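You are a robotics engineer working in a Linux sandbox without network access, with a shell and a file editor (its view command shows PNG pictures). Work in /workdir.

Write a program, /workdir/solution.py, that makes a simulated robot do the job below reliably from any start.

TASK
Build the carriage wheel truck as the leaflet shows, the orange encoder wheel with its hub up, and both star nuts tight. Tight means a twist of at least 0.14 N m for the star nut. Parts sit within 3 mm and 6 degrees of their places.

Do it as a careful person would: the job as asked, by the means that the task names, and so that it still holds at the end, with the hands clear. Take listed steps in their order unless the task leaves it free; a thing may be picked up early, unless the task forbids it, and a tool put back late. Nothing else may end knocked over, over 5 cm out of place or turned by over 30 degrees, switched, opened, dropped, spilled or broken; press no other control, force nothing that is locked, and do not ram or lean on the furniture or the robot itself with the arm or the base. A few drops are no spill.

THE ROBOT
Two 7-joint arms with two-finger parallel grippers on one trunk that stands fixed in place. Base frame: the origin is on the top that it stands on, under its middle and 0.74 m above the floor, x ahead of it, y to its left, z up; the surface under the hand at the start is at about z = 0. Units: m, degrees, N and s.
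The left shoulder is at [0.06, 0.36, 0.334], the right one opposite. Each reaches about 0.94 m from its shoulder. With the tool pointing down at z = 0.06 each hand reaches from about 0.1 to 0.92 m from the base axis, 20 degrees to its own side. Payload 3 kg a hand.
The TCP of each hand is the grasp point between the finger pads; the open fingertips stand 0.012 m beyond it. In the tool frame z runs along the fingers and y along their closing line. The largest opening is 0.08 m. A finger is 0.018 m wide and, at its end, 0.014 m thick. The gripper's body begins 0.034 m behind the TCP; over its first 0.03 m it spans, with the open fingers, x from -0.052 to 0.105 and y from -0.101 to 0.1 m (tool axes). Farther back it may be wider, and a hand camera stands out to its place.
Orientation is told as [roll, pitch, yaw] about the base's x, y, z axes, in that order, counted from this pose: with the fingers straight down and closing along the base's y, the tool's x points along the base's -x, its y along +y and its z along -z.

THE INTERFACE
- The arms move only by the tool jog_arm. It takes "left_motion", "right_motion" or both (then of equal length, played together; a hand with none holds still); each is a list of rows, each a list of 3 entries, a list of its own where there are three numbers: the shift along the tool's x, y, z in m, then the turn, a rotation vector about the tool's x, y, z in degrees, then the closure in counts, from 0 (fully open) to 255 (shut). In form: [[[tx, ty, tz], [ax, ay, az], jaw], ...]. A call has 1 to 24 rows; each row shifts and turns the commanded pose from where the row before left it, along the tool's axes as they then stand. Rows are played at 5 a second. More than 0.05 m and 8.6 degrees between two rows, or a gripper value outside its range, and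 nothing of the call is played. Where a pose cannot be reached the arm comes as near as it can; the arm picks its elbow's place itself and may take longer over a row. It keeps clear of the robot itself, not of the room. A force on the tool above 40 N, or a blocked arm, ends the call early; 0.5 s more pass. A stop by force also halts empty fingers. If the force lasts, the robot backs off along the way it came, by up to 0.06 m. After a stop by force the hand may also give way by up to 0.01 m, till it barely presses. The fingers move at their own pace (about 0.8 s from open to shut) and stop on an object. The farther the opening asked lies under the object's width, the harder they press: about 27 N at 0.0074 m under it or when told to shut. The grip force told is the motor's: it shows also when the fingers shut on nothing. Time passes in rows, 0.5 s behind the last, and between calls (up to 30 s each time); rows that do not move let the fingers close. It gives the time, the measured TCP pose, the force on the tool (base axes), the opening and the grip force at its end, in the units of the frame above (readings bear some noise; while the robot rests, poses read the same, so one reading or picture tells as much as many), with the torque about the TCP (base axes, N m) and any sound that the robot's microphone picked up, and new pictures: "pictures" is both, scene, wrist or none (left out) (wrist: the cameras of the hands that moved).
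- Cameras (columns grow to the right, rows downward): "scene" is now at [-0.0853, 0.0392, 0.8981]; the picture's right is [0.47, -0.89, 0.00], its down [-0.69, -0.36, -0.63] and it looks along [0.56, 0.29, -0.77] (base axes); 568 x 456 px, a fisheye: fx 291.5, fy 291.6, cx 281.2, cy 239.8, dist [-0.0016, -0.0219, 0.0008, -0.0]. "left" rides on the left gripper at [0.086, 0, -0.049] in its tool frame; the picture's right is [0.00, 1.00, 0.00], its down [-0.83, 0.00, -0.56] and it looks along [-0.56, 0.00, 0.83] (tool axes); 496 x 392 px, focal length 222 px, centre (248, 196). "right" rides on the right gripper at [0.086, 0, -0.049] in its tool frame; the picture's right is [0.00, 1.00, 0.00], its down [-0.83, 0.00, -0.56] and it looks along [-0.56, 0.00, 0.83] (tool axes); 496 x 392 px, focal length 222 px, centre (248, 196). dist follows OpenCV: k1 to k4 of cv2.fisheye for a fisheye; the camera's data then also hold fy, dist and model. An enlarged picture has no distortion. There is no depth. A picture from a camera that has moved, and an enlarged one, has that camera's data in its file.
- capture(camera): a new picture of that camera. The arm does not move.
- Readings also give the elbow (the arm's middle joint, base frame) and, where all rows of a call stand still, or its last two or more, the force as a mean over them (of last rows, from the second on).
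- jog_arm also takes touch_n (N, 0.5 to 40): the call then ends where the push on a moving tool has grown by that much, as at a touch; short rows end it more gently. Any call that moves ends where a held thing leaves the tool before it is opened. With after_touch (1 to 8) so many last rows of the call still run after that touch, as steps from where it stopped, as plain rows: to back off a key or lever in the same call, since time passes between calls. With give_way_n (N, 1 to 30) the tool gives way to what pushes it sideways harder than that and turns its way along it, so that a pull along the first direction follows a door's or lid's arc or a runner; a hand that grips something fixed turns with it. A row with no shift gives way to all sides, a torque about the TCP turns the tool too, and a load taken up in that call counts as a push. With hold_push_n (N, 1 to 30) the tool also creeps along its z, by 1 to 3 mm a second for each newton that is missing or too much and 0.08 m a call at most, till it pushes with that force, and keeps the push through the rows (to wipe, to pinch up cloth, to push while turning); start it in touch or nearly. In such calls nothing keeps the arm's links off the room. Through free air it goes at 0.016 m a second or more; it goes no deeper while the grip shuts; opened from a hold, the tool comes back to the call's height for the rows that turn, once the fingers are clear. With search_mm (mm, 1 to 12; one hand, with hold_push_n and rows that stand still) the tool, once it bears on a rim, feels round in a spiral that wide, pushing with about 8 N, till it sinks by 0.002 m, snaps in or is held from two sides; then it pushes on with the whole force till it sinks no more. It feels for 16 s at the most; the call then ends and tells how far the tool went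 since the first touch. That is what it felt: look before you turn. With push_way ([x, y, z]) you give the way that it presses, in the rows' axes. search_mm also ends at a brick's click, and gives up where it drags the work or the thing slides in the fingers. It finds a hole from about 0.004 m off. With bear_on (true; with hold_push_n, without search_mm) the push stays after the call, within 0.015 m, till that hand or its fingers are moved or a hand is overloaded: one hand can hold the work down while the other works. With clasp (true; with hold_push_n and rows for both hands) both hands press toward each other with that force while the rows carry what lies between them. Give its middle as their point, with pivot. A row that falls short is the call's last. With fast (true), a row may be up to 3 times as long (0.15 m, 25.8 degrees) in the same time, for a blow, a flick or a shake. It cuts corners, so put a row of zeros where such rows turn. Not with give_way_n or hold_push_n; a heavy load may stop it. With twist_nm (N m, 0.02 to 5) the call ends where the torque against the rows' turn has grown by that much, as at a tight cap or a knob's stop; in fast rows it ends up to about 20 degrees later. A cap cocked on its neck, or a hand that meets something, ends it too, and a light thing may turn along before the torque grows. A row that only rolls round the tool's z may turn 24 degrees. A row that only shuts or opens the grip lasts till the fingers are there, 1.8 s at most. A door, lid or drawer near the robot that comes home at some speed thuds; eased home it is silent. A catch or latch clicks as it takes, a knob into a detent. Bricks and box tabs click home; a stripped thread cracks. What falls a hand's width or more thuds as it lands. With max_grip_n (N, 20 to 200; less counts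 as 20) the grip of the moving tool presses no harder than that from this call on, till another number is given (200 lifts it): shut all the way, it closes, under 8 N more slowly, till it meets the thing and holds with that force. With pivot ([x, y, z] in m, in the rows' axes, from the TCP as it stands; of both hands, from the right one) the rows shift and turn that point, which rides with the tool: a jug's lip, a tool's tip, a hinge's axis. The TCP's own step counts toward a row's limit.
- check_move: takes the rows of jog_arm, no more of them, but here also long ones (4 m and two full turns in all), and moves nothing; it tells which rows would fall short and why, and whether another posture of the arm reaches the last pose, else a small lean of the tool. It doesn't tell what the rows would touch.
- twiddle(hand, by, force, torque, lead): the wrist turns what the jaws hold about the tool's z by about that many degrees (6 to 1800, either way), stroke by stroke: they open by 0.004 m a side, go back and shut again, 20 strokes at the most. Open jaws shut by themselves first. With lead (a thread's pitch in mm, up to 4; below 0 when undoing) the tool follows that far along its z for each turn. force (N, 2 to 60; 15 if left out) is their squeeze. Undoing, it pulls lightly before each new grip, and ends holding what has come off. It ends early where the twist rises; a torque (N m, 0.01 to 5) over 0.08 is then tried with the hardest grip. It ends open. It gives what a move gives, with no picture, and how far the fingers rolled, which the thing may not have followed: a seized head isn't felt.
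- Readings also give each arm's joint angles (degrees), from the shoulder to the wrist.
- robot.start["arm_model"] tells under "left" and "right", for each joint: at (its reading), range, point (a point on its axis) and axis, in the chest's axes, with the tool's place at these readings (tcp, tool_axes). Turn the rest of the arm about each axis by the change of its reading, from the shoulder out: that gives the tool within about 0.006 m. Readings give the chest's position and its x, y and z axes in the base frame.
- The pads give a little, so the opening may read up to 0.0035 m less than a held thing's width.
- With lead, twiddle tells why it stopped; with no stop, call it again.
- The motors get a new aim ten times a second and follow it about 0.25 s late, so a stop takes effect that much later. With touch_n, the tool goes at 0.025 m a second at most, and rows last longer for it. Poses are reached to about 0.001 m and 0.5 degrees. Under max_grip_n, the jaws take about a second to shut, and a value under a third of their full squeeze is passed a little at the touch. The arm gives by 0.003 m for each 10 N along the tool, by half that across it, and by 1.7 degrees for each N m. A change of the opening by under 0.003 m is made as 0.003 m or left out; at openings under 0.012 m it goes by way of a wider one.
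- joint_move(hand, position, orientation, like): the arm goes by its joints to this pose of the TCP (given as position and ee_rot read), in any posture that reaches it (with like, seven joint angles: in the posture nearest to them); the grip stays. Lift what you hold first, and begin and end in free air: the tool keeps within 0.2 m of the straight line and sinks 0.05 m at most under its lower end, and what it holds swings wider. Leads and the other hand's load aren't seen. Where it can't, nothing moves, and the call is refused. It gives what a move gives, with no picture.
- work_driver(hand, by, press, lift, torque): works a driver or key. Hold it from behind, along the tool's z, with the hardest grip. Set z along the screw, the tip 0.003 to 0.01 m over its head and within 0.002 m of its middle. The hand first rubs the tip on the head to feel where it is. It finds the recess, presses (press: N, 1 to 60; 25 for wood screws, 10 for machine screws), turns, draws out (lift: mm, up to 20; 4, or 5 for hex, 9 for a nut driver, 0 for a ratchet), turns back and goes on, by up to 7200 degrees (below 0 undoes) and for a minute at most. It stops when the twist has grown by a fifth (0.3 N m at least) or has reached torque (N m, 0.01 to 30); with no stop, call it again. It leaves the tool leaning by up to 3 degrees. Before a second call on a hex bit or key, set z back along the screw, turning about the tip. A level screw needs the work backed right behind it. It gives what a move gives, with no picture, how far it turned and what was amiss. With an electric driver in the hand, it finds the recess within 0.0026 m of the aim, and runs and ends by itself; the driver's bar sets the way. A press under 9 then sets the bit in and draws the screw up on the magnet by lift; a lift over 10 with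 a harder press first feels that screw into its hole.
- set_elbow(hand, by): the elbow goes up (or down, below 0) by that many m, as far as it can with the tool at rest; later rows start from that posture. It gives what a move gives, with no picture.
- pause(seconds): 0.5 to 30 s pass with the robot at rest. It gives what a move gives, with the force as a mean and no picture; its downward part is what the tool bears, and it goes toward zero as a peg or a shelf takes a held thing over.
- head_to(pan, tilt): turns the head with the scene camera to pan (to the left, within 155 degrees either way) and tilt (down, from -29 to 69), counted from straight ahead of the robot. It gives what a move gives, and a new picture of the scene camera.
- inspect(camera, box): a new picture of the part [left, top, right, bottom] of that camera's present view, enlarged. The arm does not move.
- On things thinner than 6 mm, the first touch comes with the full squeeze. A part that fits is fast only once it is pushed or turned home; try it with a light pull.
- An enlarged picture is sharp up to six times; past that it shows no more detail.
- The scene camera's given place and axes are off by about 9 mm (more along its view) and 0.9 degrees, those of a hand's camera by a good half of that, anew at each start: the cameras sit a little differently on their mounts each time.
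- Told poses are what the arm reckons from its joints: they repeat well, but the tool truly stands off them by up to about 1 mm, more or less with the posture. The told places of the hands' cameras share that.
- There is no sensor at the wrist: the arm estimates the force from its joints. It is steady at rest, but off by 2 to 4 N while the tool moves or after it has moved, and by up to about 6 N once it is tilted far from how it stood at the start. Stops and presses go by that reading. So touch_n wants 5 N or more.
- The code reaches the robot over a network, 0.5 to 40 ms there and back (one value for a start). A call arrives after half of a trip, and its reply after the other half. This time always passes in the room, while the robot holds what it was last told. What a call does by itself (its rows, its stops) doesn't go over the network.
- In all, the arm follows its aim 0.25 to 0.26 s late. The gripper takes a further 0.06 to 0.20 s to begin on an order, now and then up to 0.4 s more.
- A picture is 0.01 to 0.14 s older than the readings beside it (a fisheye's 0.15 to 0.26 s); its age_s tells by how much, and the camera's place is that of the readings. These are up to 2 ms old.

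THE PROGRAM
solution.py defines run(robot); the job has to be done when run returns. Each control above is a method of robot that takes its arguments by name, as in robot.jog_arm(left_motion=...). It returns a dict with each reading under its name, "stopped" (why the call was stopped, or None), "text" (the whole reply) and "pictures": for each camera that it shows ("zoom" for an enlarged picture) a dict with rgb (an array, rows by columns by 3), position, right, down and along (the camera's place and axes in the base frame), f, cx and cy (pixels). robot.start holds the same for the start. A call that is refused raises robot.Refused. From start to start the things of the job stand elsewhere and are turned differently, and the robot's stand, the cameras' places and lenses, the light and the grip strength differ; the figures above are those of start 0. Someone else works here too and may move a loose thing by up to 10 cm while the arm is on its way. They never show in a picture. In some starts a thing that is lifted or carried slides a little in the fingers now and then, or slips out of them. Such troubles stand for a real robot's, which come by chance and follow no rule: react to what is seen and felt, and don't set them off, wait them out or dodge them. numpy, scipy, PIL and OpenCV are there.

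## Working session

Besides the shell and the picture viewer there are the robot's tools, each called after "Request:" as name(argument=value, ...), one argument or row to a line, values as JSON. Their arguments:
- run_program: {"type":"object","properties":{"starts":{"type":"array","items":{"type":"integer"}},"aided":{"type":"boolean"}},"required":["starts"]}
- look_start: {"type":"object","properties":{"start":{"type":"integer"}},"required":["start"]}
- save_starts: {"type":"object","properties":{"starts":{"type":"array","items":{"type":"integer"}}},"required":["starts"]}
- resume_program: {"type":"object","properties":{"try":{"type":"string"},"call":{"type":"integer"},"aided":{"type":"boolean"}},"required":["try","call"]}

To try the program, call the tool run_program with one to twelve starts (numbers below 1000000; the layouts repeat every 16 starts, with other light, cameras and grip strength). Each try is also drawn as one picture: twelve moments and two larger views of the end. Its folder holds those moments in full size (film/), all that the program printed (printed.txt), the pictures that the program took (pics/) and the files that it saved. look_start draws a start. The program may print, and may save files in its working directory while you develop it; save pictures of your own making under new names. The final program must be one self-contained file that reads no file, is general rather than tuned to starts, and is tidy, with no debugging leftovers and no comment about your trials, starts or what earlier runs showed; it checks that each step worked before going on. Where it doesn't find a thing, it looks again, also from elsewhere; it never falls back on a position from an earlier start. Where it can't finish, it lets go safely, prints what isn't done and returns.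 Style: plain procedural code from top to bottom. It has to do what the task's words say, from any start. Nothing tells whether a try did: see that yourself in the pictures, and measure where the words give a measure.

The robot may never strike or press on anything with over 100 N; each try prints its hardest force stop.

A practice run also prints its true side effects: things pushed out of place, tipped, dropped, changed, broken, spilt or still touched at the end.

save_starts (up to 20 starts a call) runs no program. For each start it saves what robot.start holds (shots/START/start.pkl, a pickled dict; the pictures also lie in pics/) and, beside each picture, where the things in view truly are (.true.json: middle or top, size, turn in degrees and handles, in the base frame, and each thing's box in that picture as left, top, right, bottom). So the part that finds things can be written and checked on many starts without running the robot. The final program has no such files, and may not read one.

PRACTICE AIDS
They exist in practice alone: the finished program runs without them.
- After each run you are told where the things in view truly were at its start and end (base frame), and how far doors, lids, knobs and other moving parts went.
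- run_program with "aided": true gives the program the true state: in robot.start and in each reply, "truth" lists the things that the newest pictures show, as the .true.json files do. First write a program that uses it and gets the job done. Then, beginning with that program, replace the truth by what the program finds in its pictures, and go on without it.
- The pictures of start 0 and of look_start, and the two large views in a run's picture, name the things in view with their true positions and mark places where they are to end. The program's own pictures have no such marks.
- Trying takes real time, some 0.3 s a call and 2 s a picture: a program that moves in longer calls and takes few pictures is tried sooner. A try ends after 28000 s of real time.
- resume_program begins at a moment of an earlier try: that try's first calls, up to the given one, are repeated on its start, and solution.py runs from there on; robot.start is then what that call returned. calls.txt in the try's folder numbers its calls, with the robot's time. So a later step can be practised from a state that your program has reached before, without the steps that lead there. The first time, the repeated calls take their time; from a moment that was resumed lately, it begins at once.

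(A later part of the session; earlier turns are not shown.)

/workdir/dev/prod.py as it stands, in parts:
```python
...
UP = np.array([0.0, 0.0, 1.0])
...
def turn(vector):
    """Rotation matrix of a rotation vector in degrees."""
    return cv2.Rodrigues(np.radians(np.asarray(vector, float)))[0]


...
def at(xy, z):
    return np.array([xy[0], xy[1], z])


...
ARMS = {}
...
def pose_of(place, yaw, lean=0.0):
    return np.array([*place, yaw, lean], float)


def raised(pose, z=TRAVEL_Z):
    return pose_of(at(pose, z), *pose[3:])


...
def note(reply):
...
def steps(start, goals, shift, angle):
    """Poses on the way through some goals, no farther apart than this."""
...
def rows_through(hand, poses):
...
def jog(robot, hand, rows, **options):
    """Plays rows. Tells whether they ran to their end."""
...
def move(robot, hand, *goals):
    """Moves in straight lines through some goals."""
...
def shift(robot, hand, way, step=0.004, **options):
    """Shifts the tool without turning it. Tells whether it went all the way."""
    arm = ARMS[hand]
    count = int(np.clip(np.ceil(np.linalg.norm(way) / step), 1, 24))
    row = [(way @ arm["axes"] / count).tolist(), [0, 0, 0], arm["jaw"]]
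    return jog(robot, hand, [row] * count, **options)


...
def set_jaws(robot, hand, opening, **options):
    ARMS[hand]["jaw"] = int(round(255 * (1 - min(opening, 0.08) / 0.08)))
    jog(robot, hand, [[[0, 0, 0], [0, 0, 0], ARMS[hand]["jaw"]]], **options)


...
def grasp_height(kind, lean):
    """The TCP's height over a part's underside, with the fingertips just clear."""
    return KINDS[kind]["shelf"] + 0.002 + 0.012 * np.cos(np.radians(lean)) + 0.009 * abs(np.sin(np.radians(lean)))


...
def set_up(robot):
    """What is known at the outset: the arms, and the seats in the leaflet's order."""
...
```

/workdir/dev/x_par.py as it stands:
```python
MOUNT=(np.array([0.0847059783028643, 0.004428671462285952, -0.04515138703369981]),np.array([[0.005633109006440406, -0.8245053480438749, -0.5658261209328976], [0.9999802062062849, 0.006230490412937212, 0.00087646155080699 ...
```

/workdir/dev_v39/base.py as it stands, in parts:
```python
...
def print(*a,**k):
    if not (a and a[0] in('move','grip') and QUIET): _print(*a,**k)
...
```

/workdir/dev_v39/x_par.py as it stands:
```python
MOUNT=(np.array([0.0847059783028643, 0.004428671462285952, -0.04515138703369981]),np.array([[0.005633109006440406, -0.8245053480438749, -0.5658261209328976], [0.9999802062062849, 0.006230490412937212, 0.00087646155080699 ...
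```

Request:
resume_program(
  try="040_start101",
  call=424,
  aided=true,
)

```text
start 101: the program ran to its end; ended at 414 s after 12 calls; force stops 1, the hardest at 40 N; side effects: none; picture: runs/041_start101/film.png
truly, at the start (base frame, m): truck plate middle [0.239, -0.049, 0.038], turned 91.0 degrees; brass spacer middle [0.315, -0.141, 0.005], turned 28.0 degrees; grooved wheel middle [0.497, 0.137, 0.009], turned -36.0 degrees; brass spacer middle [0.381, -0.211, 0.005], turned 86.0 degrees; brass spacer middle [0.348, -0.082, 0.005], turned -162.0 degrees; grooved wheel middle [0.281, -0.25, 0.009], turned 2.0 degrees; encoder wheel middle [0.409, -0.309, 0.013], turned -125.0 degrees; keeper bar middle [0.404, -0.019, 0.005], turned -89.0 degrees; star nut middle [0.3, 0.252, 0.008], turned -88.0 degrees; star nut middle [0.44, -0.191, 0.008], turned -120.0 degrees; leaflet middle [0.615, -0.153, 0.133], turned -79.0 degrees
truly, at the end (base frame, m): truck plate middle [0.24, -0.049, 0.038], turned 91.0 degrees; grooved wheel middle [0.241, -0.129, 0.033], turned -64.0 degrees; grooved wheel middle [0.239, 0.031, 0.033], turned 29.0 degrees; keeper bar middle [0.397, 0.011, 0.005], turned -76.0 degrees; star nut middle [0.3, 0.252, 0.008], turned -88.0 degrees; star nut middle [0.44, -0.191, 0.008], turned -120.0 degrees; leaflet middle [0.615, -0.153, 0.133], turned -79.0 degrees; eyelet bar middle [0.42, 0.85, 0.014], turned -96.0 degrees
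8] [0.14, 0.24, 0.15] None [0.027, -0.074, 0.489] [-69.6, -52.8, 123.5, 128.3, 73.0, 44.0, -12.1]
press 407.2 [397.8  10.1  21.9] [-0.1, 0.0, 13.1] [-3.4, -3.4, 12.5] [0.13, 0.25, 0.15] None [0.027, -0.074, 0.489] [-69.6, -52.8, 123.5, 128.3, 73.0, 44.0, -12.1]
slide 409.6 [395.3  13.3  22. ] [-0.1, -0.1, 18.9] [2.3, -2.3, 10.7] [0.22, 0.03, -0.02] None [0.0271, -0.0751, 0.4901] [-69.5, -52.4, 123.9, 128.3, 72.6, 43.5, -17.3]
slide 410.5 [391.9  16.9  21.9] [-0.1, -0.3, 24.6] [1.0, -4.5, 10.6] [0.34, 0.04, -0.04] None [0.0259, -0.0759, 0.492] [-69.3, -52.0, 124.3, 128.3, 72.3, 42.8, -22.4]
slide 411.2 [392.   17.1  22.3] [0.1, -0.3, 25.1] [0.3, -1.2, 0.3] [0.13, 0.1, 0.01] stopped in row 2 (right hand): the force on the tool passed its limit at 40 N (the readings are from after the stop); the commanded pose is now the measured one [0.0261, -0.0771, 0.4929] [-69.4, -51.8, 124.4, 128.4, 72.5, 42.8, -23.1]
slide 412.1 [388.5  22.3  22.2] [0.1, -0.3, 31.0] [-0.4, -1.2, 0.2] [0.34, -0.28, 0.08] None [0.0258, -0.0769, 0.4939] [-69.3, -51.5, 124.8, 128.1, 71.9, 42.4, -28.0]
slide 413.1 [384.5  26.4  22.2] [0.0, -0.2, 37.1] [0.7, 0.2, 0.5] [0.1, 0.13, -0.07] None [0.025, -0.0779, 0.4959] [-69.1, -51.1, 125.3, 128.0, 71.2, 42.0, -33.1]
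up 414.3 [384.3  25.4 112.3] [0.0, -0.2, 37.1] [0.0, -0.2, -0.1] [0.0, 0.04, -0.04] None [0.0031, -0.118, 0.546] [-58.7, -42.7, 111.0, 132.2, 59.1, 47.4, -26.5]
    {'name': 'keeper bar', 'centre': [0.397, 0.011, 0.005], 'size': [0.196, 0.026, 0.01], 'yaw': -76.0, 'tilt': 0, 'foot_top_z': [0.0, 0.01]}
    {'name': 'eyelet bar', 'centre': [0.42, 0.85, 0.014], 'size': [0.149, 0.022, 0.027], 'yaw': -96.0, 'tilt': 0, 'foot_top_z': [0.0, 0.027]}
time_s: 414.3
left_position: [0.3316, 0.6995, 0.4218]
left_ee_rot: [0.1, -0.1, 44.8]
left_force: [0.3, -1.5, -1.3]
left_moment: [0.08, -0.03, -0.04]
left_width: 0.0613
left_finger_force: 0.1
left_joint angles: [-7.4, -29.1, -36.6, 128.3, -17.5, 76.4, 8.7]
left_elbow: [-0.0421, 0.3959, 0.642]
right_position: [0.3843, 0.0254, 0.1123]
right_ee_rot: [0.0, -0.2, 37.1]
right_force: [0.0, -0.2, -0.1]
right_moment: [0.0, 0.04, -0.04]
right_width: 0.0602
right_finger_force: 0.1
right_joint angles: [-58.7, -42.7, 111.0, 132.2, 59.1, 47.4, -26.5]
right_elbow: [0.0031, -0.118, 0.546]
right joints allow a turn about the tool's z of: [80.0, -210.0]
chest position: [0.0, -0.0, 0.3338]
chest axes: [[1.0, 0.0, 0.0], [0.0, 1.0, 0.0], [0.0, 0.0, 1.0]]
head pan, tilt: [0.0, 65.9]
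stops so far: 1, the hardest at 40 N
```

```bash
cd /workdir; cat runs/041_start101/printed.txt | head -14 | cut -c1-220; cp dev/prod.py solution.py; ls runs/041_start101 runs/041_start101/pics | head -30
```

```text
start 401.0 [397.7  10.1  22. ] [-0.1, -0.1, 13.1] [-1.2, -1.3, 3.1] [0.23, 0.19, 0.18] stopped in row 4 (right hand): the force on the tool changed by as much as was asked; the commanded pose now lies on the row's line,
pause 402.0 [397.8  10.1  22. ] [-0.2, -0.1, 13.0] [-0.5, -1.2, 1.3] [0.15, 0.15, 0.15] None [0.0259, -0.074, 0.4892] [-69.4, -52.9, 123.4, 128.4, 73.0, 43.9, -12.0]
press 403.3 [397.8  10.   21.9] [-0.1, 0.0, 13.1] [-0.9, -1.7, 3.9] [0.17, 0.19, 0.17] None [0.027, -0.074, 0.489] [-69.5, -52.8, 123.5, 128.4, 73.1, 43.9, -12.1]
press 404.6 [397.8  10.1  21.9] [-0.1, 0.0, 13.1] [-1.8, -2.4, 6.9] [0.16, 0.22, 0.16] None [0.027, -0.074, 0.489] [-69.5, -52.8, 123.5, 128.4, 73.0, 44.0, -12.1]
press 405.9 [397.8  10.1  21.9] [-0.1, 0.0, 13.1] [-2.7, -2.7, 9.8] [0.14, 0.24, 0.15] None [0.027, -0.074, 0.489] [-69.6, -52.8, 123.5, 128.3, 73.0, 44.0, -12.1]
press 407.2 [397.8  10.1  21.9] [-0.1, 0.0, 13.1] [-3.4, -3.4, 12.5] [0.13, 0.25, 0.15] None [0.027, -0.074, 0.489] [-69.6, -52.8, 123.5, 128.3, 73.0, 44.0, -12.1]
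slide 409.6 [395.3  13.3  22. ] [-0.1, -0.1, 18.9] [2.3, -2.3, 10.7] [0.22, 0.03, -0.02] None [0.0271, -0.0751, 0.4901] [-69.5, -52.4, 123.9, 128.3, 72.6, 43.5, -17.3]
slide 410.5 [391.9  16.9  21.9] [-0.1, -0.3, 24.6] [1.0, -4.5, 10.6] [0.34, 0.04, -0.04] None [0.0259, -0.0759, 0.492] [-69.3, -52.0, 124.3, 128.3, 72.3, 42.8, -22.4]
slide 411.2 [392.   17.1  22.3] [0.1, -0.3, 25.1] [0.3, -1.2, 0.3] [0.13, 0.1, 0.01] stopped in row 2 (right hand): the force on the tool passed its limit at 40 N (the readings are from after the stop); the commanded pos
slide 412.1 [388.5  22.3  22.2] [0.1, -0.3, 31.0] [-0.4, -1.2, 0.2] [0.34, -0.28, 0.08] None [0.0258, -0.0769, 0.4939] [-69.3, -51.5, 124.8, 128.1, 71.9, 42.4, -28.0]
slide 413.1 [384.5  26.4  22.2] [0.0, -0.2, 37.1] [0.7, 0.2, 0.5] [0.1, 0.13, -0.07] None [0.025, -0.0779, 0.4959] [-69.1, -51.1, 125.3, 128.0, 71.2, 42.0, -33.1]
up 414.3 [384.3  25.4 112.3] [0.0, -0.2, 37.1] [0.0, -0.2, -0.1] [0.0, 0.04, -0.04] None [0.0031, -0.118, 0.546] [-58.7, -42.7, 111.0, 132.2, 59.1, 47.4, -26.5]
    {'name': 'keeper bar', 'centre': [0.397, 0.011, 0.005], 'size': [0.196, 0.026, 0.01], 'yaw': -76.0, 'tilt': 0, 'foot_top_z': [0.0, 0.01]}
    {'name': 'eyelet bar', 'centre': [0.42, 0.85, 0.014], 'size': [0.149, 0.022, 0.027], 'yaw': -96.0, 'tilt': 0, 'foot_top_z': [0.0, 0.027]}
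runs/041_start101:
calls.txt
film
film.png
pics
printed.txt
solution.py

runs/041_start101/pics:
479_right.json
479_right.png
479_scene.json
479_scene.png
```

```bash
cd /workdir/runs; for f in $(grep -l "slid to" */dbg.txt); do echo "== $f"; grep -E "slid to|part (True|False) bar|passed its limit" $f | sed 's/  */ /g' | cut -c1-110 | awk '/slid to/{print prev; print; n=1; prev=""; next} n&&/part/{print; n=0} /limit/{print} /part/{prev=$0}' | head -12; done 2>/dev/null | head -150
```

```text
== 019_start7/dbg.txt
 401.9 #33 part True bar [374.3 37.33 0.15] 73.3 v6 sh 1.00
 411.5 #37 slid to [ 374.7 -100. 0. ] 89.20000000000003
 416.9 #43 part True bar [375.24 -98.68 0.05] 89.4 v8 sh 1.00
== 020_start16/dbg.txt
 413.9 #439 part True bar [445.42 -15.59 0.1 ] 112.4 v91 sh 1.00
 422.6 #443 slid to [464.2 -70.9 0. ] 98.7
 437.5 #453 part True bar [464.35 -71.23 0.07] 99.4 v93 sh 1.00
== 020_start20/dbg.txt
 385.3 #464 part True bar [ 340.17 -217.71 -0.43] 80.6 v85 sh 1.00
 393.8 #468 slid to [ 320.5 -221.7 0. ] 66.1
 398.9 #474 part True bar [ 321.88 -220.98 -0.01] 68.1 v87 sh 1.00
== 020_start21/dbg.txt
 402.2 #412 part True bar [403.31 -19.49 0.04] 91.1 v85 sh 1.00
 411.2 #416 slid to [387.8 -57.6 0. ] 135.89912734556415
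 416.5 #422 part True bar [387.02 -47.04 0.11] 119.5 v87 sh 1.00
== 020_start23/dbg.txt
 402.9 #405 part True bar [374.8 37.37 0.29] 73.4 v85 sh 1.00
 412.6 #409 slid to [ 373.7 -101. 0. ] 88.90000000000002
 417.9 #415 part True bar [373.75 -97.89 0.17] 88.1 v87 sh 1.00
== 020_start25/dbg.txt
 430.9 #453 part True bar [423.17 -35.68 0.09] 99.4 v88 sh 1.00
 441.1 #457 slid to [ 424.8 -211.2 0. ] 100.0
 446.3 #463 part True bar [ 424.56 -211.55 0.13] 100.1 v90 sh 1.00
== 020_start28/dbg.txt
 399.2 #417 part True bar [463.29 173.38 0.09] 86.1 v86 sh 1.00
 408.8 #421 slid to [422.8 -28.4 0. ] 56.100000000000016
 414.2 #427 part True bar [425.67 -23.81 0.09] 57.3 v88 sh 1.00
== 020_start31/dbg.txt
 438.3 #522 part True bar [402.76 89.26 0.15] 75.4 v95 sh 1.00
 447.9 #526 slid to [381.6 -10.1 0. ] 76.0
 452.9 #532 part True bar [380.65 -10.98 0.22] 76.0 v97 sh 1.00
== 025_start41/dbg.txt
 426.6 #433 part True bar [423.17 -35.21 0.31] 99.3 v90 sh 1.00
 436.1 #437 slid to [ 420.1 -212.1 0. ] 100.10000000000001
 441.4 #443 part True bar [ 420.73 -212.72 -0.01] 100.0 v92 sh 1.00
== 027_start34/dbg.txt
 394.1 #415 part True bar [373.57 -77.92 0.13] 97.0 v88 sh 1.00
 401.1 #419 slid to [ 391.1 -118. 0. ] 110.89999999999995
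 406.2 #425 part True bar [ 384.65 -101.69 0.16] 103.2 v90 sh 0.98
== 027_start38/dbg.txt
 427.9 #455 part True bar [463.21 164.81 0.37] 100.7 v97 sh 1.00
 436.2 #459 slid to [443. 208.1 0. ] 115.59999999999998
 441.1 #465 part True bar [442.57 208.49 0.21] 115.0 v99 sh 1.00
== 029_start34/dbg.txt
 531.7 #603 part True bar [373.39 -78.09 0.16] 96.9 v122 sh 1.00
 538.5 #608 slid to [ 390.6 -118.1 0. ] 111.70000000000002
 549.0 #618 part True bar [381.69 -99.5 0.11] 103.1 v125 sh 1.00
== 029_start37/dbg.txt
 605.3 #688 part True bar [405.29 -19.75 0.11] 91.7 v132 sh 1.00
 614.6 #693 slid to [405.4 78.4 0. ] 107.60000000000002
 619.6 #699 part True bar [405.71 77.63 0.17] 107.2 v134 sh 1.00
 623.0 #703 part True bar [405.82 77.11 0.29] 107.2 v135 sh 0.96
 807.4 #894 >>> Trouble: the nut has slid too far in the fingers.

 894.2 #975 >>> Trouble: the nut has slid too far in the fingers.
== 030_start38/dbg.txt
 639.9 #680 part True bar [463.05 164.45 0.2 ] 100.7 v134 sh 1.00
 647.5 #685 slid to [443.7 206.3 0. ] 115.60000000000001
 665.6 #699 part True bar [442.63 206.77 0.17] 115.8 v137 sh 1.00
 696.6 #731 part True bar [371.06 -29.34 0.15] 99.1 v144 sh 1.00
 705.1 #736 slid to [429.8 -70.3 0. ] 128.60000000000002
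 714.8 #746 part True bar [428.11 -70.36 0.16] 128.0 v147 sh 1.00
== 030_start42/dbg.txt
 666.0 #752 part True bar [423.33 -77.75 0.2 ] 75.4 v137 sh 1.00
 688.4 #776 slid to [342.39 59.51 27.37] 139.06985750965197

1300.2 #1193 slid to [353.83 68.06 14. ] 125.0
== 030_start45/dbg.txt
 806.5 #839 part True bar [363.05 -31.28 0.12] 93.2 v169 sh 1.00
 814.5 #844 slid to [421.1 -32.3 0. ] 123.29999999999997
 824.7 #854 part True bar [418.7 -33.02 0.07] 122.3 v172 sh 1.00
== 031_start48/dbg.txt
 421.7 #467 part True bar [444.82 -15.06 0.26] 112.6 v96 sh 1.00
 430.5 #472 slid to [405.6 -74.4 0. ] 98.50000000000001
 438.4 #482 part True bar [404.21 -75.45 0.12] 99.7 v99 sh 1.00
== 031_start49/dbg.txt
 451.3 #489 part True bar [440.59 10.58 0.17] 78.6 v105 sh 0.97
 458.7 #494 slid to [402.9 30.7 0. ] 93.4
 463.8 #500 part True bar [402.86 29.94 0.06] 93.3 v107 sh 1.00
== 031_start50/dbg.txt
 420.2 #450 part True bar [373.48 -77.42 0.13] 97.2 v92 sh 1.00
 427.6 #455 slid to [ 395.1 -118.1 0. ] 112.50000000000001
 438.0 #465 part True bar [ 391.88 -112.88 0.21] 110.5 v95 sh 1.00
== 031_start52/dbg.txt
 375.0 #431 part True bar [ 340.99 -217.34 -0.1 ] 80.6 v81 sh 0.99
 381.3 #436 slid to [ 323.7 -221.6 0. ] 80.29982546698622
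 394.5 #447 part True bar [ 323.33 -222.37 -0.04] 80.8 v84 sh 1.00
== 031_start53/dbg.txt
 365.7 #379 part True bar [403.49 -19.18 0.18] 91.0 v80 sh 1.00
 374.4 #384 slid to [383.3 19.1 0. ] 134.7
 379.6 #390 part True bar [386.05 14.9 0.11] 129.3 v82 sh 1.00
== 031_start54/dbg.txt
 765.2 #842 part True bar [464.4 164.68 0.45] 100.7 v164 sh 1.00
 772.9 #847 slid to [443.7 206.7 0. ] 116.5
 778.2 #853 part True bar [443.45 205.93 0.33] 115.8 v166 sh 1.00
== 031_start55/dbg.txt
 371.5 #422 part True bar [374.16 36.23 0.32] 73.3 v84 sh 1.00
 381.2 #427 slid to [ 354.2 -123.1 0. ] 74.32571330369831
 386.5 #433 part True bar [ 353.33 -119.39 0.29] 74.1 v86 sh 1.00
== 031_start57/dbg.txt
 470.2 #511 part True bar [423.24 -35.32 0.1 ] 99.3 v96 sh 1.00
 480.6 #516 slid to [ 423.6 -192.7 0. ] 113.89999999999999
 485.8 #522 part True bar [ 424.18 -191.83 0.14] 113.5 v98 sh 1.00
== 031_start58/dbg.txt
 328.4 #379 part True bar [422.83 -77.53 0.19] 75.2 v81 sh 0.93
 884.4 #862 >>> Trouble: the nut has slid too far in the fingers.

 950.4 #928 >>> Trouble: the nut has slid too far in the fingers.

1044.5 #1020 >>> Trouble: the nut has slid too far in the fingers.
== 035_start60/dbg.txt
 397.4 #435 part True bar [463.02 172.93 0.18] 86.3 v86 sh 1.00
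 407.3 #440 slid to [463.9 391.6 0. ] 116.10000000000004
 412.5 #446 part True bar [463.79 391.39 0.1 ] 116.1 v88 sh 1.00
== 035_start63/dbg.txt
 370.0 #423 part True bar [402.72 88.94 0.14] 75.5 v81 sh 1.00
 379.8 #428 slid to [364.4 -9. 0. ] 75.40000000000003
 385.1 #434 part True bar [364.15 -9.28 0.07] 75.5 v83 sh 1.00
== 035_start64/dbg.txt
 392.9 #433 part True bar [445.04 -14.75 0.05] 112.3 v86 sh 0.99
 401.1 #438 slid to [446.7 -73.8 0. ] 98.30034906549596
 406.5 #444 part True bar [447.31 -69.28 0.12] 101.6 v88 sh 1.00
== 035_start65/dbg.txt
 394.7 #413 part True bar [440.08 9.7 -0.2 ] 79.0 v82 sh 1.00
 401.3 #418 slid to [419.9 27.5 0. ] 78.09965093290907
 406.4 #424 part True bar [421.4 25.49 -0.29] 76.7 v84 sh 0.99
== 035_start66/dbg.txt
 383.0 #400 part True bar [373.32 -78.44 0.11] 97.0 v85 sh 1.00
 390.4 #405 slid to [ 390.5 -115.2 0. ] 112.99999999999999
 400.7 #415 part True bar [ 388.8 -112.95 0.22] 111.8 v88 sh 1.00
== 035_start68/dbg.txt
 477.9 #566 part True bar [ 342.48 -217.06 0.2 ] 80.5 v92 sh 1.00
 488.4 #571 slid to [ 314.7 -240.2 0. ] 64.50034906549595
 504.4 #581 part True bar [ 313.25 -236.16 0.16] 70.5 v94 sh 1.00
== 035_start69/dbg.txt
 390.6 #414 part True bar [402.73 -19.64 -0.04] 91.4 v86 sh 1.00
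 398.7 #419 slid to [385.9 17.8 0. ] 135.60000000000002
 403.6 #425 part True bar [386.65 16.87 -0.04] 134.1 v88 sh 1.00
== 035_start70/dbg.txt
 413.2 #449 part True bar [462.79 164.58 0.16] 100.8 v88 sh 1.00
 420.3 #454 slid to [444.6 188.5 0. ] 115.79999999999998
 425.3 #460 part True bar [444.44 186.06 0.13] 113.6 v90 sh 1.00
== 035_start71/dbg.txt
 455.8 #469 part True bar [373.83 37.19 0.11] 73.4 v94 sh 1.00
 465.9 #474 slid to [ 352.4 -104.1 0. ] 87.77445539996116
 471.3 #480 part True bar [ 351.95 -100.89 0.02] 87.6 v96 sh 1.00
== 036_start73/dbg.txt
 378.0 #421 part True bar [423.62 -35.84 0.33] 99.2 v82 sh 1.00
 387.9 #426 slid to [ 426.6 -193.7 0. ] 129.79930187326136
```

```bash
cd /workdir/runs; python3 - <<'E'
import re,glob,numpy as np
rows=[]
for f in sorted(glob.glob("*/dbg.txt")):
    L=open(f).read().split("\n")
    for i,l in enumerate(L):
        m=re.search(r"slid to \[(.*?)\] (\S+)",l)
        if not m: continue
        to=np.array(m.group(1).split(),float)[:2]; ty=float(m.group(2))
        go=pre=post=None; stop=""
        for k in range(i-1,max(i-12,0),-1):
            g=re.search(r"goto (\w+) \[.* y(\S+) l(\S+)\]",L[k])
            p=re.search(r"part True bar \[(.*?)\] (\S+)",L[k])
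            if "limit" in L[k]: stop="STOP"
            if p and pre is None: pre=(np.array(p.group(1).split(),float)[:2],float(p.group(2)))
            if g: go=(g.group(1),float(g.group(2)),float(g.group(3))); break
        for k in range(i+1,min(i+25,len(L))):
            p=re.search(r"part True bar \[(.*?)\] (\S+)",L[k])
            if p: post=(np.array(p.group(1).split(),float)[:2],float(p.group(2))); break
        if go and pre and post:
            w=lambda a:(a+90)%180-90
            rows.append((round(go[2]),f.split("/")[0],go[0],np.linalg.norm(to-pre[0]),w(ty-pre[1]),np.linalg.norm(post[0]-to),w(post[1]-ty),stop))
for r in sorted(rows): print("lean %3d %-13s %-5s way %5.0f turn %4.0f  slip %5.1f %5.1f %s"%r)
E
```

```text
lean   0 020_start16   right way    58 turn  -14  slip   0.4   0.7 
lean   0 020_start20   right way    20 turn  -14  slip   1.6   2.0 
lean   0 020_start21   right way    41 turn   45  slip  10.6 -16.4 
lean   0 020_start25   right way   176 turn    1  slip   0.4   0.1 
lean   0 020_start31   right way   102 turn    1  slip   1.3   0.0 
lean   0 025_start41   right way   177 turn    1  slip   0.9  -0.1 
lean   0 027_start34   left  way    44 turn   14  slip  17.5  -7.7 
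lean   0 027_start38   right way    48 turn   15  slip   0.6  -0.6 
lean   0 029_start34   left  way    44 turn   15  slip  20.6  -8.6 
lean   0 029_start37   right way    98 turn   16  slip   0.8  -0.4 
lean   0 030_start38   left  way    72 turn   30  slip   1.7  -0.6 
lean   0 030_start38   right way    46 turn   15  slip   1.2   0.2 
lean   0 030_start45   left  way    58 turn   30  slip   2.5  -1.0 
lean   0 031_start48   right way    71 turn  -14  slip   1.7   1.2 
lean   0 031_start49   right way    43 turn   15  slip   0.8  -0.1 
lean   0 031_start50   left  way    46 turn   15  slip   6.1  -2.0 
lean   0 031_start52   right way    18 turn   -0  slip   0.9   0.5 
lean   0 031_start53   right way    43 turn   44  slip   5.0  -5.4 
lean   0 031_start54   right way    47 turn   16  slip   0.8  -0.7 
lean   0 031_start57   right way   157 turn   15  slip   1.0  -0.4 
lean   0 035_start60   left  way   219 turn   30  slip   0.2  -0.0 
lean   0 035_start63   right way   105 turn   -0  slip   0.4   0.1 
lean   0 035_start64   right way    59 turn  -14  slip   4.6   3.3 
lean   0 035_start65   right way    27 turn   -1  slip   2.5  -1.4 
lean   0 035_start66   left  way    41 turn   16  slip   2.8  -1.2 
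lean   0 035_start68   right way    36 turn  -16  slip   4.3   6.0 
lean   0 035_start69   right way    41 turn   44  slip   1.2  -1.5 
lean   0 035_start70   right way    30 turn   15  slip   2.4  -2.2 
lean   0 036_start73   right way   158 turn   31  slip   0.6  -0.2 
lean   0 036_start76   left  way   219 turn   16  slip   1.6   0.2 
lean   0 036_start79   right way   105 turn    0  slip   1.2  -0.1 
lean   0 036_start80   right way    61 turn  -14  slip   1.3   1.7 
lean   0 036_start81   right way    30 turn    0  slip   1.1   0.2 
lean   0 036_start82   right way    59 turn   -1  slip   1.0   0.3 
lean   0 037_start84   right way    20 turn   -0  slip   0.5   0.7 
lean   0 037_start85   right way    21 turn   15  slip   4.2  -6.4 
lean   0 037_start85   right way    64 turn   31  slip  15.0 -11.9 
lean   0 037_start89   right way   177 turn    0  slip   0.7  -0.3 
lean   0 040_start101  right way    15 turn   19  slip   5.1  -8.1 STOP
lean   0 040_start101  right way    32 turn   23  slip  14.2 -13.1 
lean   0 040_start101  right way    43 turn   45  slip  17.8 -33.0 
lean   0 040_start103  left  way    84 turn   15  slip  28.8  -8.3 
lean  15 019_start7    left  way   137 turn   16  slip   1.4   0.2 
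lean  15 020_start23   left  way   138 turn   16  slip   3.1  -0.8 
lean  15 020_start28   left  way   206 turn  -30  slip   5.4   1.2 
lean  15 031_start55   left  way   161 turn    1  slip   3.8  -0.2 
lean  15 035_start71   left  way   143 turn   14  slip   3.2  -0.2 
lean  15 037_start87   left  way   143 turn   13  slip   0.9  -0.1 
lean  15 040_start103  left  way     9 turn    1  slip  61.0  -2.2 STOP
```

```bash
cd /workdir/dev; cat > x_slide.py <<'E'


def run(robot):
    robot.start["pictures"] = dict(left=None, right=None)
    set_up(robot)
    hand = "right"; arm = ARMS[hand]; arm["jaw"] = 64
    def bar():
        r = robot.capture(camera="right")
        for t in r["truth"]:
            if t["name"] == "keeper bar":
                return pose_of((*t["centre"][:2], 0), t["yaw"] % 180)
    move(robot, hand, raised(arm["pose"], 0.06))
    home = bar()
    print("home", home)
    for lean, push in VARIANTS:
        for back in (0, 1):
            b = bar()
            goal = home if back else home + pose_of((-0.0195, 0.0194, 0), 30)
            press = pose_of(at(b, 0.008 + grasp_height("bar", lean)), b[3] - 90, lean)
            move(robot, hand, raised(press, 0.06), raised(press, press[2] + 0.008))
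            touched = not shift(robot, hand, -0.014 * UP, touch_n=7)
            z = arm["pose"][2]
            path = steps(arm["pose"], [raised(press + goal - b, arm["pose"][2])], 0.004, 3)
            ok = jog(robot, hand, rows_through(hand, path), hold_push_n=push, push_way=(-UP @ arm["axes"]).tolist())
            move(robot, hand, raised(arm["pose"], 0.06))
            e = bar()
            print("lean", lean, "push", push, "touch", touched, round(z * 1000, 1), "ok", ok, "way",
                  np.round((goal - b)[:4] * [1000, 1000, 1, 1], 1), "miss", np.round((e - goal)[:4] * [1000, 1000, 1, 1], 1))
E
echo 'VARIANTS=[(10,12),(-10,12),(0,6),(0,12),(10,6),(-10,6),(5,8),(0,20)]' > x_par.py
cat prod.py x_par.py x_slide.py > ../solution.py; grep -n "def tool_axes" -A5 p2_geom.py
```

```text
16:def tool_axes(yaw, lean=0.0):
17-    """Tool pointing down; a lean raises its camera side."""
18-    return turn([0, 0, yaw]) @ turn([0, lean, 0]) @ TOOL_DOWN
19-
20-
21-def bearing(v):
```

Request:
resume_program(
  try="040_start101",
  call=424,
  aided=true,
)

```text
start 101: the program crashed; ended at 488 s after 106 calls; force stops 2, the hardest at 40 N; side effects: none; picture: runs/042_start101/film.png
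truly, at the start (base frame, m): truck plate middle [0.239, -0.049, 0.038], turned 91.0 degrees; brass spacer middle [0.315, -0.141, 0.005], turned 28.0 degrees; grooved wheel middle [0.497, 0.137, 0.009], turned -36.0 degrees; brass spacer middle [0.381, -0.211, 0.005], turned 86.0 degrees; brass spacer middle [0.348, -0.082, 0.005], turned -162.0 degrees; grooved wheel middle [0.281, -0.25, 0.009], turned 2.0 degrees; encoder wheel middle [0.409, -0.309, 0.013], turned -125.0 degrees; keeper bar middle [0.404, -0.019, 0.005], turned -89.0 degrees; star nut middle [0.3, 0.252, 0.008], turned -88.0 degrees; star nut middle [0.44, -0.191, 0.008], turned -120.0 degrees; leaflet middle [0.615, -0.153, 0.133], turned -79.0 degrees
truly, at the end (base frame, m): truck plate middle [0.24, -0.049, 0.038], turned 91.0 degrees; keeper bar middle [0.387, 0.021, 0.005], turned -56.0 degrees; star nut middle [0.3, 0.252, 0.008], turned -88.0 degrees; leaflet middle [0.615, -0.153, 0.133], turned -79.0 degrees; eyelet bar middle [0.42, 0.85, 0.014], turned -96.0 degrees
home [3.98e-01 1.00e-02 0.00e+00 1.03e+02 0.00e+00]
lean 10 push 12 touch True 23.5 ok True way [-19.5  19.4   0.   30. ] miss [ 11.5  -8.4   0.  -22. ]
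lean 10 push 12 touch True 23.4 ok True way [  8. -11.   0.  -8.] miss [-3.  4.  0.  6.]
lean -10 push 12 touch True 23.6 ok True way [-16.5  15.4   0.   24. ] miss [ 14.5  -7.4   0.  -21. ]
lean -10 push 12 touch True 23.3 ok True way [  5. -12.   0.  -9.] miss [-3.  6.  0.  8.]
lean 0 push 6 touch True 22.2 ok True way [-16.5  13.4   0.   22. ] miss [ 6.5 -3.4  0.  -8. ]
lean 0 push 6 touch True 22.1 ok True way [ 13. -16.   0. -22.] miss [-9. 11.  0. 19.]
lean 0 push 12 touch True 22.1 ok True way [-10.5   8.4   0.   11. ] miss [ 5.5 -4.4  0.  -8. ]
lean 0 push 12 touch True 22.1 ok True way [ 14. -15.   0. -22.] miss [-10.   9.   0.  18.]
lean 10 push 6 touch True 23.6 ok True way [-9.5 10.4  0.  12. ] miss [  8.5  -9.4   0.  -11. ]
lean 10 push 6 touch True 23.2 ok True way [ 11. -10.   0. -19.] miss [-10.   8.   0.  18.]
lean -10 push 6 touch True 23.6 ok False way [-9.5 11.4  0.  12. ] miss [  9.5 -11.4   0.  -12. ]
lean -10 push 6 touch True 23.4 ok True way [ 10.  -8.   0. -18.] miss [-9.  8.  0. 17.]
lean 5 push 8 touch True 22.8 ok False way [-10.5  11.4   0.   13. ] miss [ 10.5  -9.4   0.  -11. ]
lean 5 push 8 touch True 22.8 ok True way [  9. -10.   0. -19.] miss [-8.  6.  0. 17.]
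Traceback (most recent call last):
  File "solution.py", line 1852, in run
    move(robot, hand, raised(arm["pose"], 0.06))
    ~~~~^^^^^^^^^^^^^^^^^^^^^^^^^^^^^^^^^^^^^^^^
  File "solution.py", line 588, in move
    raise Trouble("the arm fell short")
<run_path>.Trouble: the arm fell short
```

```bash
cd /workdir; cp dev/prod.py solution.py; cat $(ls -d runs/*_start101 | tail -1)/printed.txt | cut -c1-200
```

```text
home [3.98e-01 1.00e-02 0.00e+00 1.03e+02 0.00e+00]
lean 10 push 12 touch True 23.5 ok True way [-19.5  19.4   0.   30. ] miss [ 11.5  -8.4   0.  -22. ]
lean 10 push 12 touch True 23.4 ok True way [  8. -11.   0.  -8.] miss [-3.  4.  0.  6.]
lean -10 push 12 touch True 23.6 ok True way [-16.5  15.4   0.   24. ] miss [ 14.5  -7.4   0.  -21. ]
lean -10 push 12 touch True 23.3 ok True way [  5. -12.   0.  -9.] miss [-3.  6.  0.  8.]
lean 0 push 6 touch True 22.2 ok True way [-16.5  13.4   0.   22. ] miss [ 6.5 -3.4  0.  -8. ]
lean 0 push 6 touch True 22.1 ok True way [ 13. -16.   0. -22.] miss [-9. 11.  0. 19.]
lean 0 push 12 touch True 22.1 ok True way [-10.5   8.4   0.   11. ] miss [ 5.5 -4.4  0.  -8. ]
lean 0 push 12 touch True 22.1 ok True way [ 14. -15.   0. -22.] miss [-10.   9.   0.  18.]
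lean 10 push 6 touch True 23.6 ok True way [-9.5 10.4  0.  12. ] miss [  8.5  -9.4   0.  -11. ]
lean 10 push 6 touch True 23.2 ok True way [ 11. -10.   0. -19.] miss [-10.   8.   0.  18.]
lean -10 push 6 touch True 23.6 ok False way [-9.5 11.4  0.  12. ] miss [  9.5 -11.4   0.  -12. ]
lean -10 push 6 touch True 23.4 ok True way [ 10.  -8.   0. -18.] miss [-9.  8.  0. 17.]
lean 5 push 8 touch True 22.8 ok False way [-10.5  11.4   0.   13. ] miss [ 10.5  -9.4   0.  -11. ]
lean 5 push 8 touch True 22.8 ok True way [  9. -10.   0. -19.] miss [-8.  6.  0. 17.]
Traceback (most recent call last):
  File "solution.py", line 1852, in run
    move(robot, hand, raised(arm["pose"], 0.06))
    ~~~~^^^^^^^^^^^^^^^^^^^^^^^^^^^^^^^^^^^^^^^^
  File "solution.py", line 588, in move
    raise Trouble("the arm fell short")
<run_path>.Trouble: the arm fell short
```

```bash
cd /workdir/dev; ls; cat > x_slide.py <<'E'


def run(robot):
    robot.start["pictures"] = dict(left=None, right=None)
    set_up(robot)
    hand = "right"; arm = ARMS[hand]; arm["jaw"] = 64
    def bar():
        r = robot.capture(camera="right")
        for t in r["truth"]:
            if t["name"] == "keeper bar":
                return pose_of((*t["centre"][:2], 0), t["yaw"] % 180)
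    def go(*poses):
        try: move(robot, hand, *poses)
        except Trouble as t: print("   trouble", t, np.round(arm["pose"], 3))
    def mm(v): return np.round(v[:4] * [1000, 1000, 1, 1], 1)
    go(raised(arm["pose"], 0.06))
    for lean, push, way in [(0, 20, (-0.02, 0, 0)), (0, 20, (0, -0.03, 0)), (0, 12, (0, -0.03, 0)), (15, 20, (0, 0.03, 0)), (0, 27, (0.0, 0.03, 0))]:
        b = bar()
        goal = b + pose_of(way, 0)
        press = pose_of(at(b, 0.008 + grasp_height("bar", lean)), b[3] - 90, lean)
        go(raised(press, 0.06), raised(press, press[2] + 0.008))
        touched = not shift(robot, hand, -0.014 * UP, touch_n=7)
        path = steps(arm["pose"], [raised(press + goal - b, arm["pose"][2])], 0.004, 3)
        r = note(robot.jog_arm(right_motion=rows_through(hand, path), hold_push_n=push, push_way=(-UP @ arm["axes"]).tolist()))
        go(raised(arm["pose"], 0.06))
        e = bar()
        print("lean", lean, "push", push, touched, r["right_force"], r["stopped"], "way", mm(goal - b), "miss", mm(e - goal))
    # side push with two fingers
    for spin in (0, -15, 15):
        b = bar()
        n = turn([0, 0, b[3] - 90])[:, 0]
        side = 1 if spin <= 0 else -1
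        start = pose_of(at(b[:3] + side * 0.026 * n, 0.014), b[3] - 90)
        goal = b + pose_of(-side * 0.03 * n, spin)
        n2 = turn([0, 0, goal[3] - 90])[:, 0]
        end = pose_of(at(goal[:3] + side * 0.022 * n2, 0.014), goal[3] - 90)
        go(raised(start, 0.06), raised(start, 0.03))
        down = shift(robot, hand, -0.016 * UP, touch_n=7)
        r = note(robot.jog_arm(right_motion=rows_through(hand, steps(arm["pose"], [end], 0.004, 3)), touch_n=15))
        go(raised(arm["pose"], 0.06))
        print("side", down, r["right_force"], r["stopped"], "way", mm(goal - b), "miss", mm(bar() - goal))
    # end push with shut fingers
    b = bar()
    set_jaws(robot, hand, 0.0)
    u = turn([0, 0, b[3]])[:, 0]
    start = pose_of(at(b[:3] - 0.118 * u, 0.014), b[3] - 90)
    end = start + pose_of(0.096 * u, 0)
    goal = b + pose_of(0.09 * u, 0)
    go(raised(start, 0.06), raised(start, 0.03))
    down = shift(robot, hand, -0.016 * UP, touch_n=7)
    r = note(robot.jog_arm(right_motion=rows_through(hand, steps(arm["pose"], [end], 0.0042, 3)), touch_n=15))
    go(raised(arm["pose"], 0.12))
    print("end", down, r["right_force"], r["stopped"], "way", mm(goal - b), "miss", mm(bar() - goal))
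E
cat prod.py x_slide.py > ../solution.py
```

```text
a1.py
a2.py
a3.py
a4.py
base.py
d.sh
e1.py
e2.py
e3.py
e30.py
e31.py
e32.py
e4.py
e40.py
e41.py
e42.py
e43.py
e44.py
e5.py
e6.py
e7.py
e8.py
e9.py
ed.py
eng.py
ev1.py
f1.py
f2.py
f3.py
f4.py
g1.py
g2.py
g3.py
gw.py
layouts.json
lm.py
mk.sh
mkd.sh
mont.py
mounts.pkl
mounts2.pkl
ortho0.py
ov.py
p1_head.py
p2_geom.py
p3_fit.py
p3m_models.py
p4_find.py
p5_arm.py
p6_plan.py
p7_look.py
p8_job.py
pf.py
prod.py
sh1.py
t1.py
t2.py
t3.py
t4.py
t5.py
t6.py
t7.py
t8.py
t_e.py
t_f.py
t_h.py
t_lean.py
t_n.py
t_plan.py
t_rim.py
t_st.py
t_st2.py
t_v.py
t_w.py
x_arm.py
x_drop.py
x_drop2.py
x_drop3.py
x_e1.py
x_exp.py
x_log.py
x_par.py
x_res.py
x_run.py
x_slide.py
x_tight.py
x_walk.py
```

Request:
resume_program(
  try="040_start101",
  call=424,
  aided=true,
)

```text
start 101: the program ran to its end; ended at 460 s after 65 calls; force stops 0; side effects: none; picture: runs/043_start101/film.png
truly, at the start (base frame, m): truck plate middle [0.239, -0.049, 0.038], turned 91.0 degrees; brass spacer middle [0.315, -0.141, 0.005], turned 28.0 degrees; grooved wheel middle [0.497, 0.137, 0.009], turned -36.0 degrees; brass spacer middle [0.381, -0.211, 0.005], turned 86.0 degrees; brass spacer middle [0.348, -0.082, 0.005], turned -162.0 degrees; grooved wheel middle [0.281, -0.25, 0.009], turned 2.0 degrees; encoder wheel middle [0.409, -0.309, 0.013], turned -125.0 degrees; keeper bar middle [0.404, -0.019, 0.005], turned -89.0 degrees; star nut middle [0.3, 0.252, 0.008], turned -88.0 degrees; star nut middle [0.44, -0.191, 0.008], turned -120.0 degrees; leaflet middle [0.615, -0.153, 0.133], turned -79.0 degrees
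truly, at the end (base frame, m): truck plate middle [0.24, -0.049, 0.038], turned 91.0 degrees; grooved wheel middle [0.239, 0.031, 0.033], turned 29.0 degrees; keeper bar middle [0.344, 0.093, 0.005], turned -76.0 degrees; star nut middle [0.3, 0.252, 0.008], turned -88.0 degrees; star nut middle [0.44, -0.191, 0.008], turned -120.0 degrees; leaflet middle [0.615, -0.153, 0.133], turned -79.0 degrees; eyelet bar middle [0.42, 0.85, 0.014], turned -96.0 degrees
   trouble the arm fell short [ 3.7700e-01  9.0000e-03  5.2000e-02  1.2899e+01 -3.0000e-01]
lean 0 push 20 True [6.1, 0.3, 19.5] None way [-20.   0.   0.   0.] miss [7. 0. 0. 1.]
   trouble the arm fell short [ 0.386 -0.021  0.052 14.301 -0.3  ]
lean 0 push 20 True [1.7, 5.3, 17.9] None way [  0. -30.   0.   0.] miss [2. 3. 0. 0.]
lean 0 push 12 True [0.4, 5.6, 14.0] None way [  0. -30.   0.   0.] miss [1. 6. 0. 0.]
lean 15 push 20 True [-1.0, -7.8, 20.6] None way [ 0. 30.  0.  0.] miss [ 3. -4.  0.  0.]
   trouble the arm fell short [ 0.391  0.015  0.05  14.2    0.   ]
lean 0 push 27 True [-1.2, -8.6, 27.3] None way [ 0. 30.  0.  0.] miss [ 2. -2.  0.  0.]
side True [-0.1, -1.0, 0.7] None way [-29.1  -7.3   0.    0. ] miss [0.1 0.3 0.  0. ]
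side True [-0.3, -1.0, 0.1] None way [-29.1  -7.3   0.  -15. ] miss [0.1 3.3 0.  0. ]
side True [0.0, 0.3, 1.0] None way [30.  -0.5  0.  15. ] miss [0.  3.5 0.  0. ]
end True [-0.4, -1.5, 0.8] None way [-21.8  87.3   0.    0. ] miss [0.8 0.7 0.  0. ]
```

```bash
cd /workdir; cp dev/prod.py solution.py; cat $(ls -d runs/*_start101 | tail -1)/printed.txt | cut -c1-250
```

```text
   trouble the arm fell short [ 3.7700e-01  9.0000e-03  5.2000e-02  1.2899e+01 -3.0000e-01]
lean 0 push 20 True [6.1, 0.3, 19.5] None way [-20.   0.   0.   0.] miss [7. 0. 0. 1.]
   trouble the arm fell short [ 0.386 -0.021  0.052 14.301 -0.3  ]
lean 0 push 20 True [1.7, 5.3, 17.9] None way [  0. -30.   0.   0.] miss [2. 3. 0. 0.]
lean 0 push 12 True [0.4, 5.6, 14.0] None way [  0. -30.   0.   0.] miss [1. 6. 0. 0.]
lean 15 push 20 True [-1.0, -7.8, 20.6] None way [ 0. 30.  0.  0.] miss [ 3. -4.  0.  0.]
   trouble the arm fell short [ 0.391  0.015  0.05  14.2    0.   ]
lean 0 push 27 True [-1.2, -8.6, 27.3] None way [ 0. 30.  0.  0.] miss [ 2. -2.  0.  0.]
side True [-0.1, -1.0, 0.7] None way [-29.1  -7.3   0.    0. ] miss [0.1 0.3 0.  0. ]
side True [-0.3, -1.0, 0.1] None way [-29.1  -7.3   0.  -15. ] miss [0.1 3.3 0.  0. ]
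side True [0.0, 0.3, 1.0] None way [30.  -0.5  0.  15. ] miss [0.  3.5 0.  0. ]
end True [-0.4, -1.5, 0.8] None way [-21.8  87.3   0.    0. ] miss [0.8 0.7 0.  0. ]
```

```bash
cd /workdir/dev; cat > x_slide.py <<'E'


def run(robot):
    robot.start["pictures"] = dict(left=None, right=None)
    set_up(robot)
    hand = "right"; arm = ARMS[hand]; arm["jaw"] = 64
    def bar():
        r = robot.capture(camera="right")
        for t in r["truth"]:
            if t["name"] == "keeper bar":
                return pose_of((*t["centre"][:2], 0), t["yaw"] % 180)
    def go(*poses):
        try: move(robot, hand, *poses)
        except Trouble as t: print("   trouble", t, np.round(arm["pose"], 3))
    def mm(v): return np.round(v[:4] * [1000, 1000, 1, 1], 1)
    go(raised(arm["pose"], 0.06))
    home = bar()
    for opening, lean, depth in [(0.08, 0, 0.006), (0.08, 15, 0.006), (0.06, 0, 0.006), (0.08, 0, 0.008), (0.08, 0, 0.004), (0.08, 30, 0.006), (0.08, 0, 0.006)]:
        set_jaws(robot, hand, opening)
        for back in (0, 1):
            b = bar()
            goal = home + pose_of((-0.02, -0.03, 0), 0) if back else home + pose_of((-0.04, -0.01, 0), 30)
            press = pose_of(at(b, 0.008 + grasp_height("bar", lean)), b[3] - 90, lean)
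            go(raised(press, 0.06), raised(press, press[2] + 0.008))
            touched = not shift(robot, hand, -0.014 * UP, touch_n=7)
            low, end = arm["pose"][2] - depth, press + goal - b
            path = steps(arm["pose"], [raised(arm["pose"], low), raised(end, low)], 0.004, 3)
            r = note(robot.jog_arm(right_motion=rows_through(hand, path)))
            shift(robot, hand, 0.012 * UP)
            go(raised(arm["pose"], 0.06))
            e = bar()
            print(opening, "lean", lean, "depth", depth, touched, r["right_force"], (r["stopped"] or "")[:90], "way", mm(goal - b), "miss", mm(e - goal))
E
cat prod.py x_slide.py > ../solution.py
```

```text
(no output)
```

Request:
resume_program(
  try="040_start101",
  call=424,
  aided=true,
)

```text
start 101: the program ran to its end; ended at 510 s after 121 calls; force stops 0; side effects: none; picture: runs/044_start101/film.png
truly, at the start (base frame, m): truck plate middle [0.239, -0.049, 0.038], turned 91.0 degrees; brass spacer middle [0.315, -0.141, 0.005], turned 28.0 degrees; grooved wheel middle [0.497, 0.137, 0.009], turned -36.0 degrees; brass spacer middle [0.381, -0.211, 0.005], turned 86.0 degrees; brass spacer middle [0.348, -0.082, 0.005], turned -162.0 degrees; grooved wheel middle [0.281, -0.25, 0.009], turned 2.0 degrees; encoder wheel middle [0.409, -0.309, 0.013], turned -125.0 degrees; keeper bar middle [0.404, -0.019, 0.005], turned -89.0 degrees; star nut middle [0.3, 0.252, 0.008], turned -88.0 degrees; star nut middle [0.44, -0.191, 0.008], turned -120.0 degrees; leaflet middle [0.615, -0.153, 0.133], turned -79.0 degrees
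truly, at the end (base frame, m): truck plate middle [0.24, -0.049, 0.038], turned 91.0 degrees; keeper bar middle [0.371, -0.011, 0.005], turned -65.0 degrees; star nut middle [0.3, 0.252, 0.008], turned -88.0 degrees; star nut middle [0.44, -0.191, 0.008], turned -120.0 degrees; leaflet middle [0.615, -0.153, 0.133], turned -79.0 degrees; eyelet bar middle [0.42, 0.85, 0.014], turned -96.0 degrees
0.08 lean 0 depth 0.006 True [4.5, -0.3, 16.3]  way [-40. -10.   0.  30.] miss [ 9.  3.  0. -9.]
0.08 lean 0 depth 0.006 True [-0.4, 1.4, 14.2]  way [ 11. -23.   0. -21.] miss [-4. 12.  0. 12.]
0.08 lean 15 depth 0.006 True [4.0, -3.5, 15.0]  way [-16.   8.   0.  18.] miss [  9.  -3.   0. -11.]
0.08 lean 15 depth 0.006 True [0.3, 0.8, 14.6]  way [ 11. -17.   0. -19.] miss [-5. -0.  0. 11.]
0.06 lean 0 depth 0.006 True [2.6, -4.1, 16.1]  way [-15.  20.   0.  19.] miss [  9. -10.   0. -11.]
0.06 lean 0 depth 0.006 True [-3.1, 1.0, 17.5]  way [ 11. -10.   0. -19.] miss [-9.  9.  0. 15.]
0.08 lean 0 depth 0.008 True [2.6, -3.7, 22.3]  way [-11.  11.   0.  15.] miss [ 6. -4.  0. -8.]
0.08 lean 0 depth 0.008 True [-4.5, 4.9, 21.5]  way [ 14. -16.   0. -22.] miss [-11.  13.   0.  18.]
0.08 lean 0 depth 0.004 True [2.9, -2.1, 10.3]  way [-9.  7.  0. 12.] miss [ 6. -5.  0. -8.]
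0.08 lean 0 depth 0.004 True [-2.0, 2.3, 11.6]  way [ 14. -15.   0. -22.] miss [-7. 11.  0. 13.]
0.08 lean 30 depth 0.006 True [1.6, -0.6, 18.2]  way [-13.   9.   0.  17.] miss [ 2. -4.  0. -7.]
0.08 lean 30 depth 0.006 True [-0.2, 1.2, 15.9]  way [ 18. -16.   0. -23.] miss [-5.  4.  0. 11.]
0.08 lean 0 depth 0.006 True [2.8, -2.0, 17.1]  way [-15.  16.   0.  19.] miss [ 5. -6.  0. -9.]
0.08 lean 0 depth 0.006 True [-3.7, 0.6, 18.5]  way [ 15. -14.   0. -21.] miss [-7.  9.  0. 12.]
```

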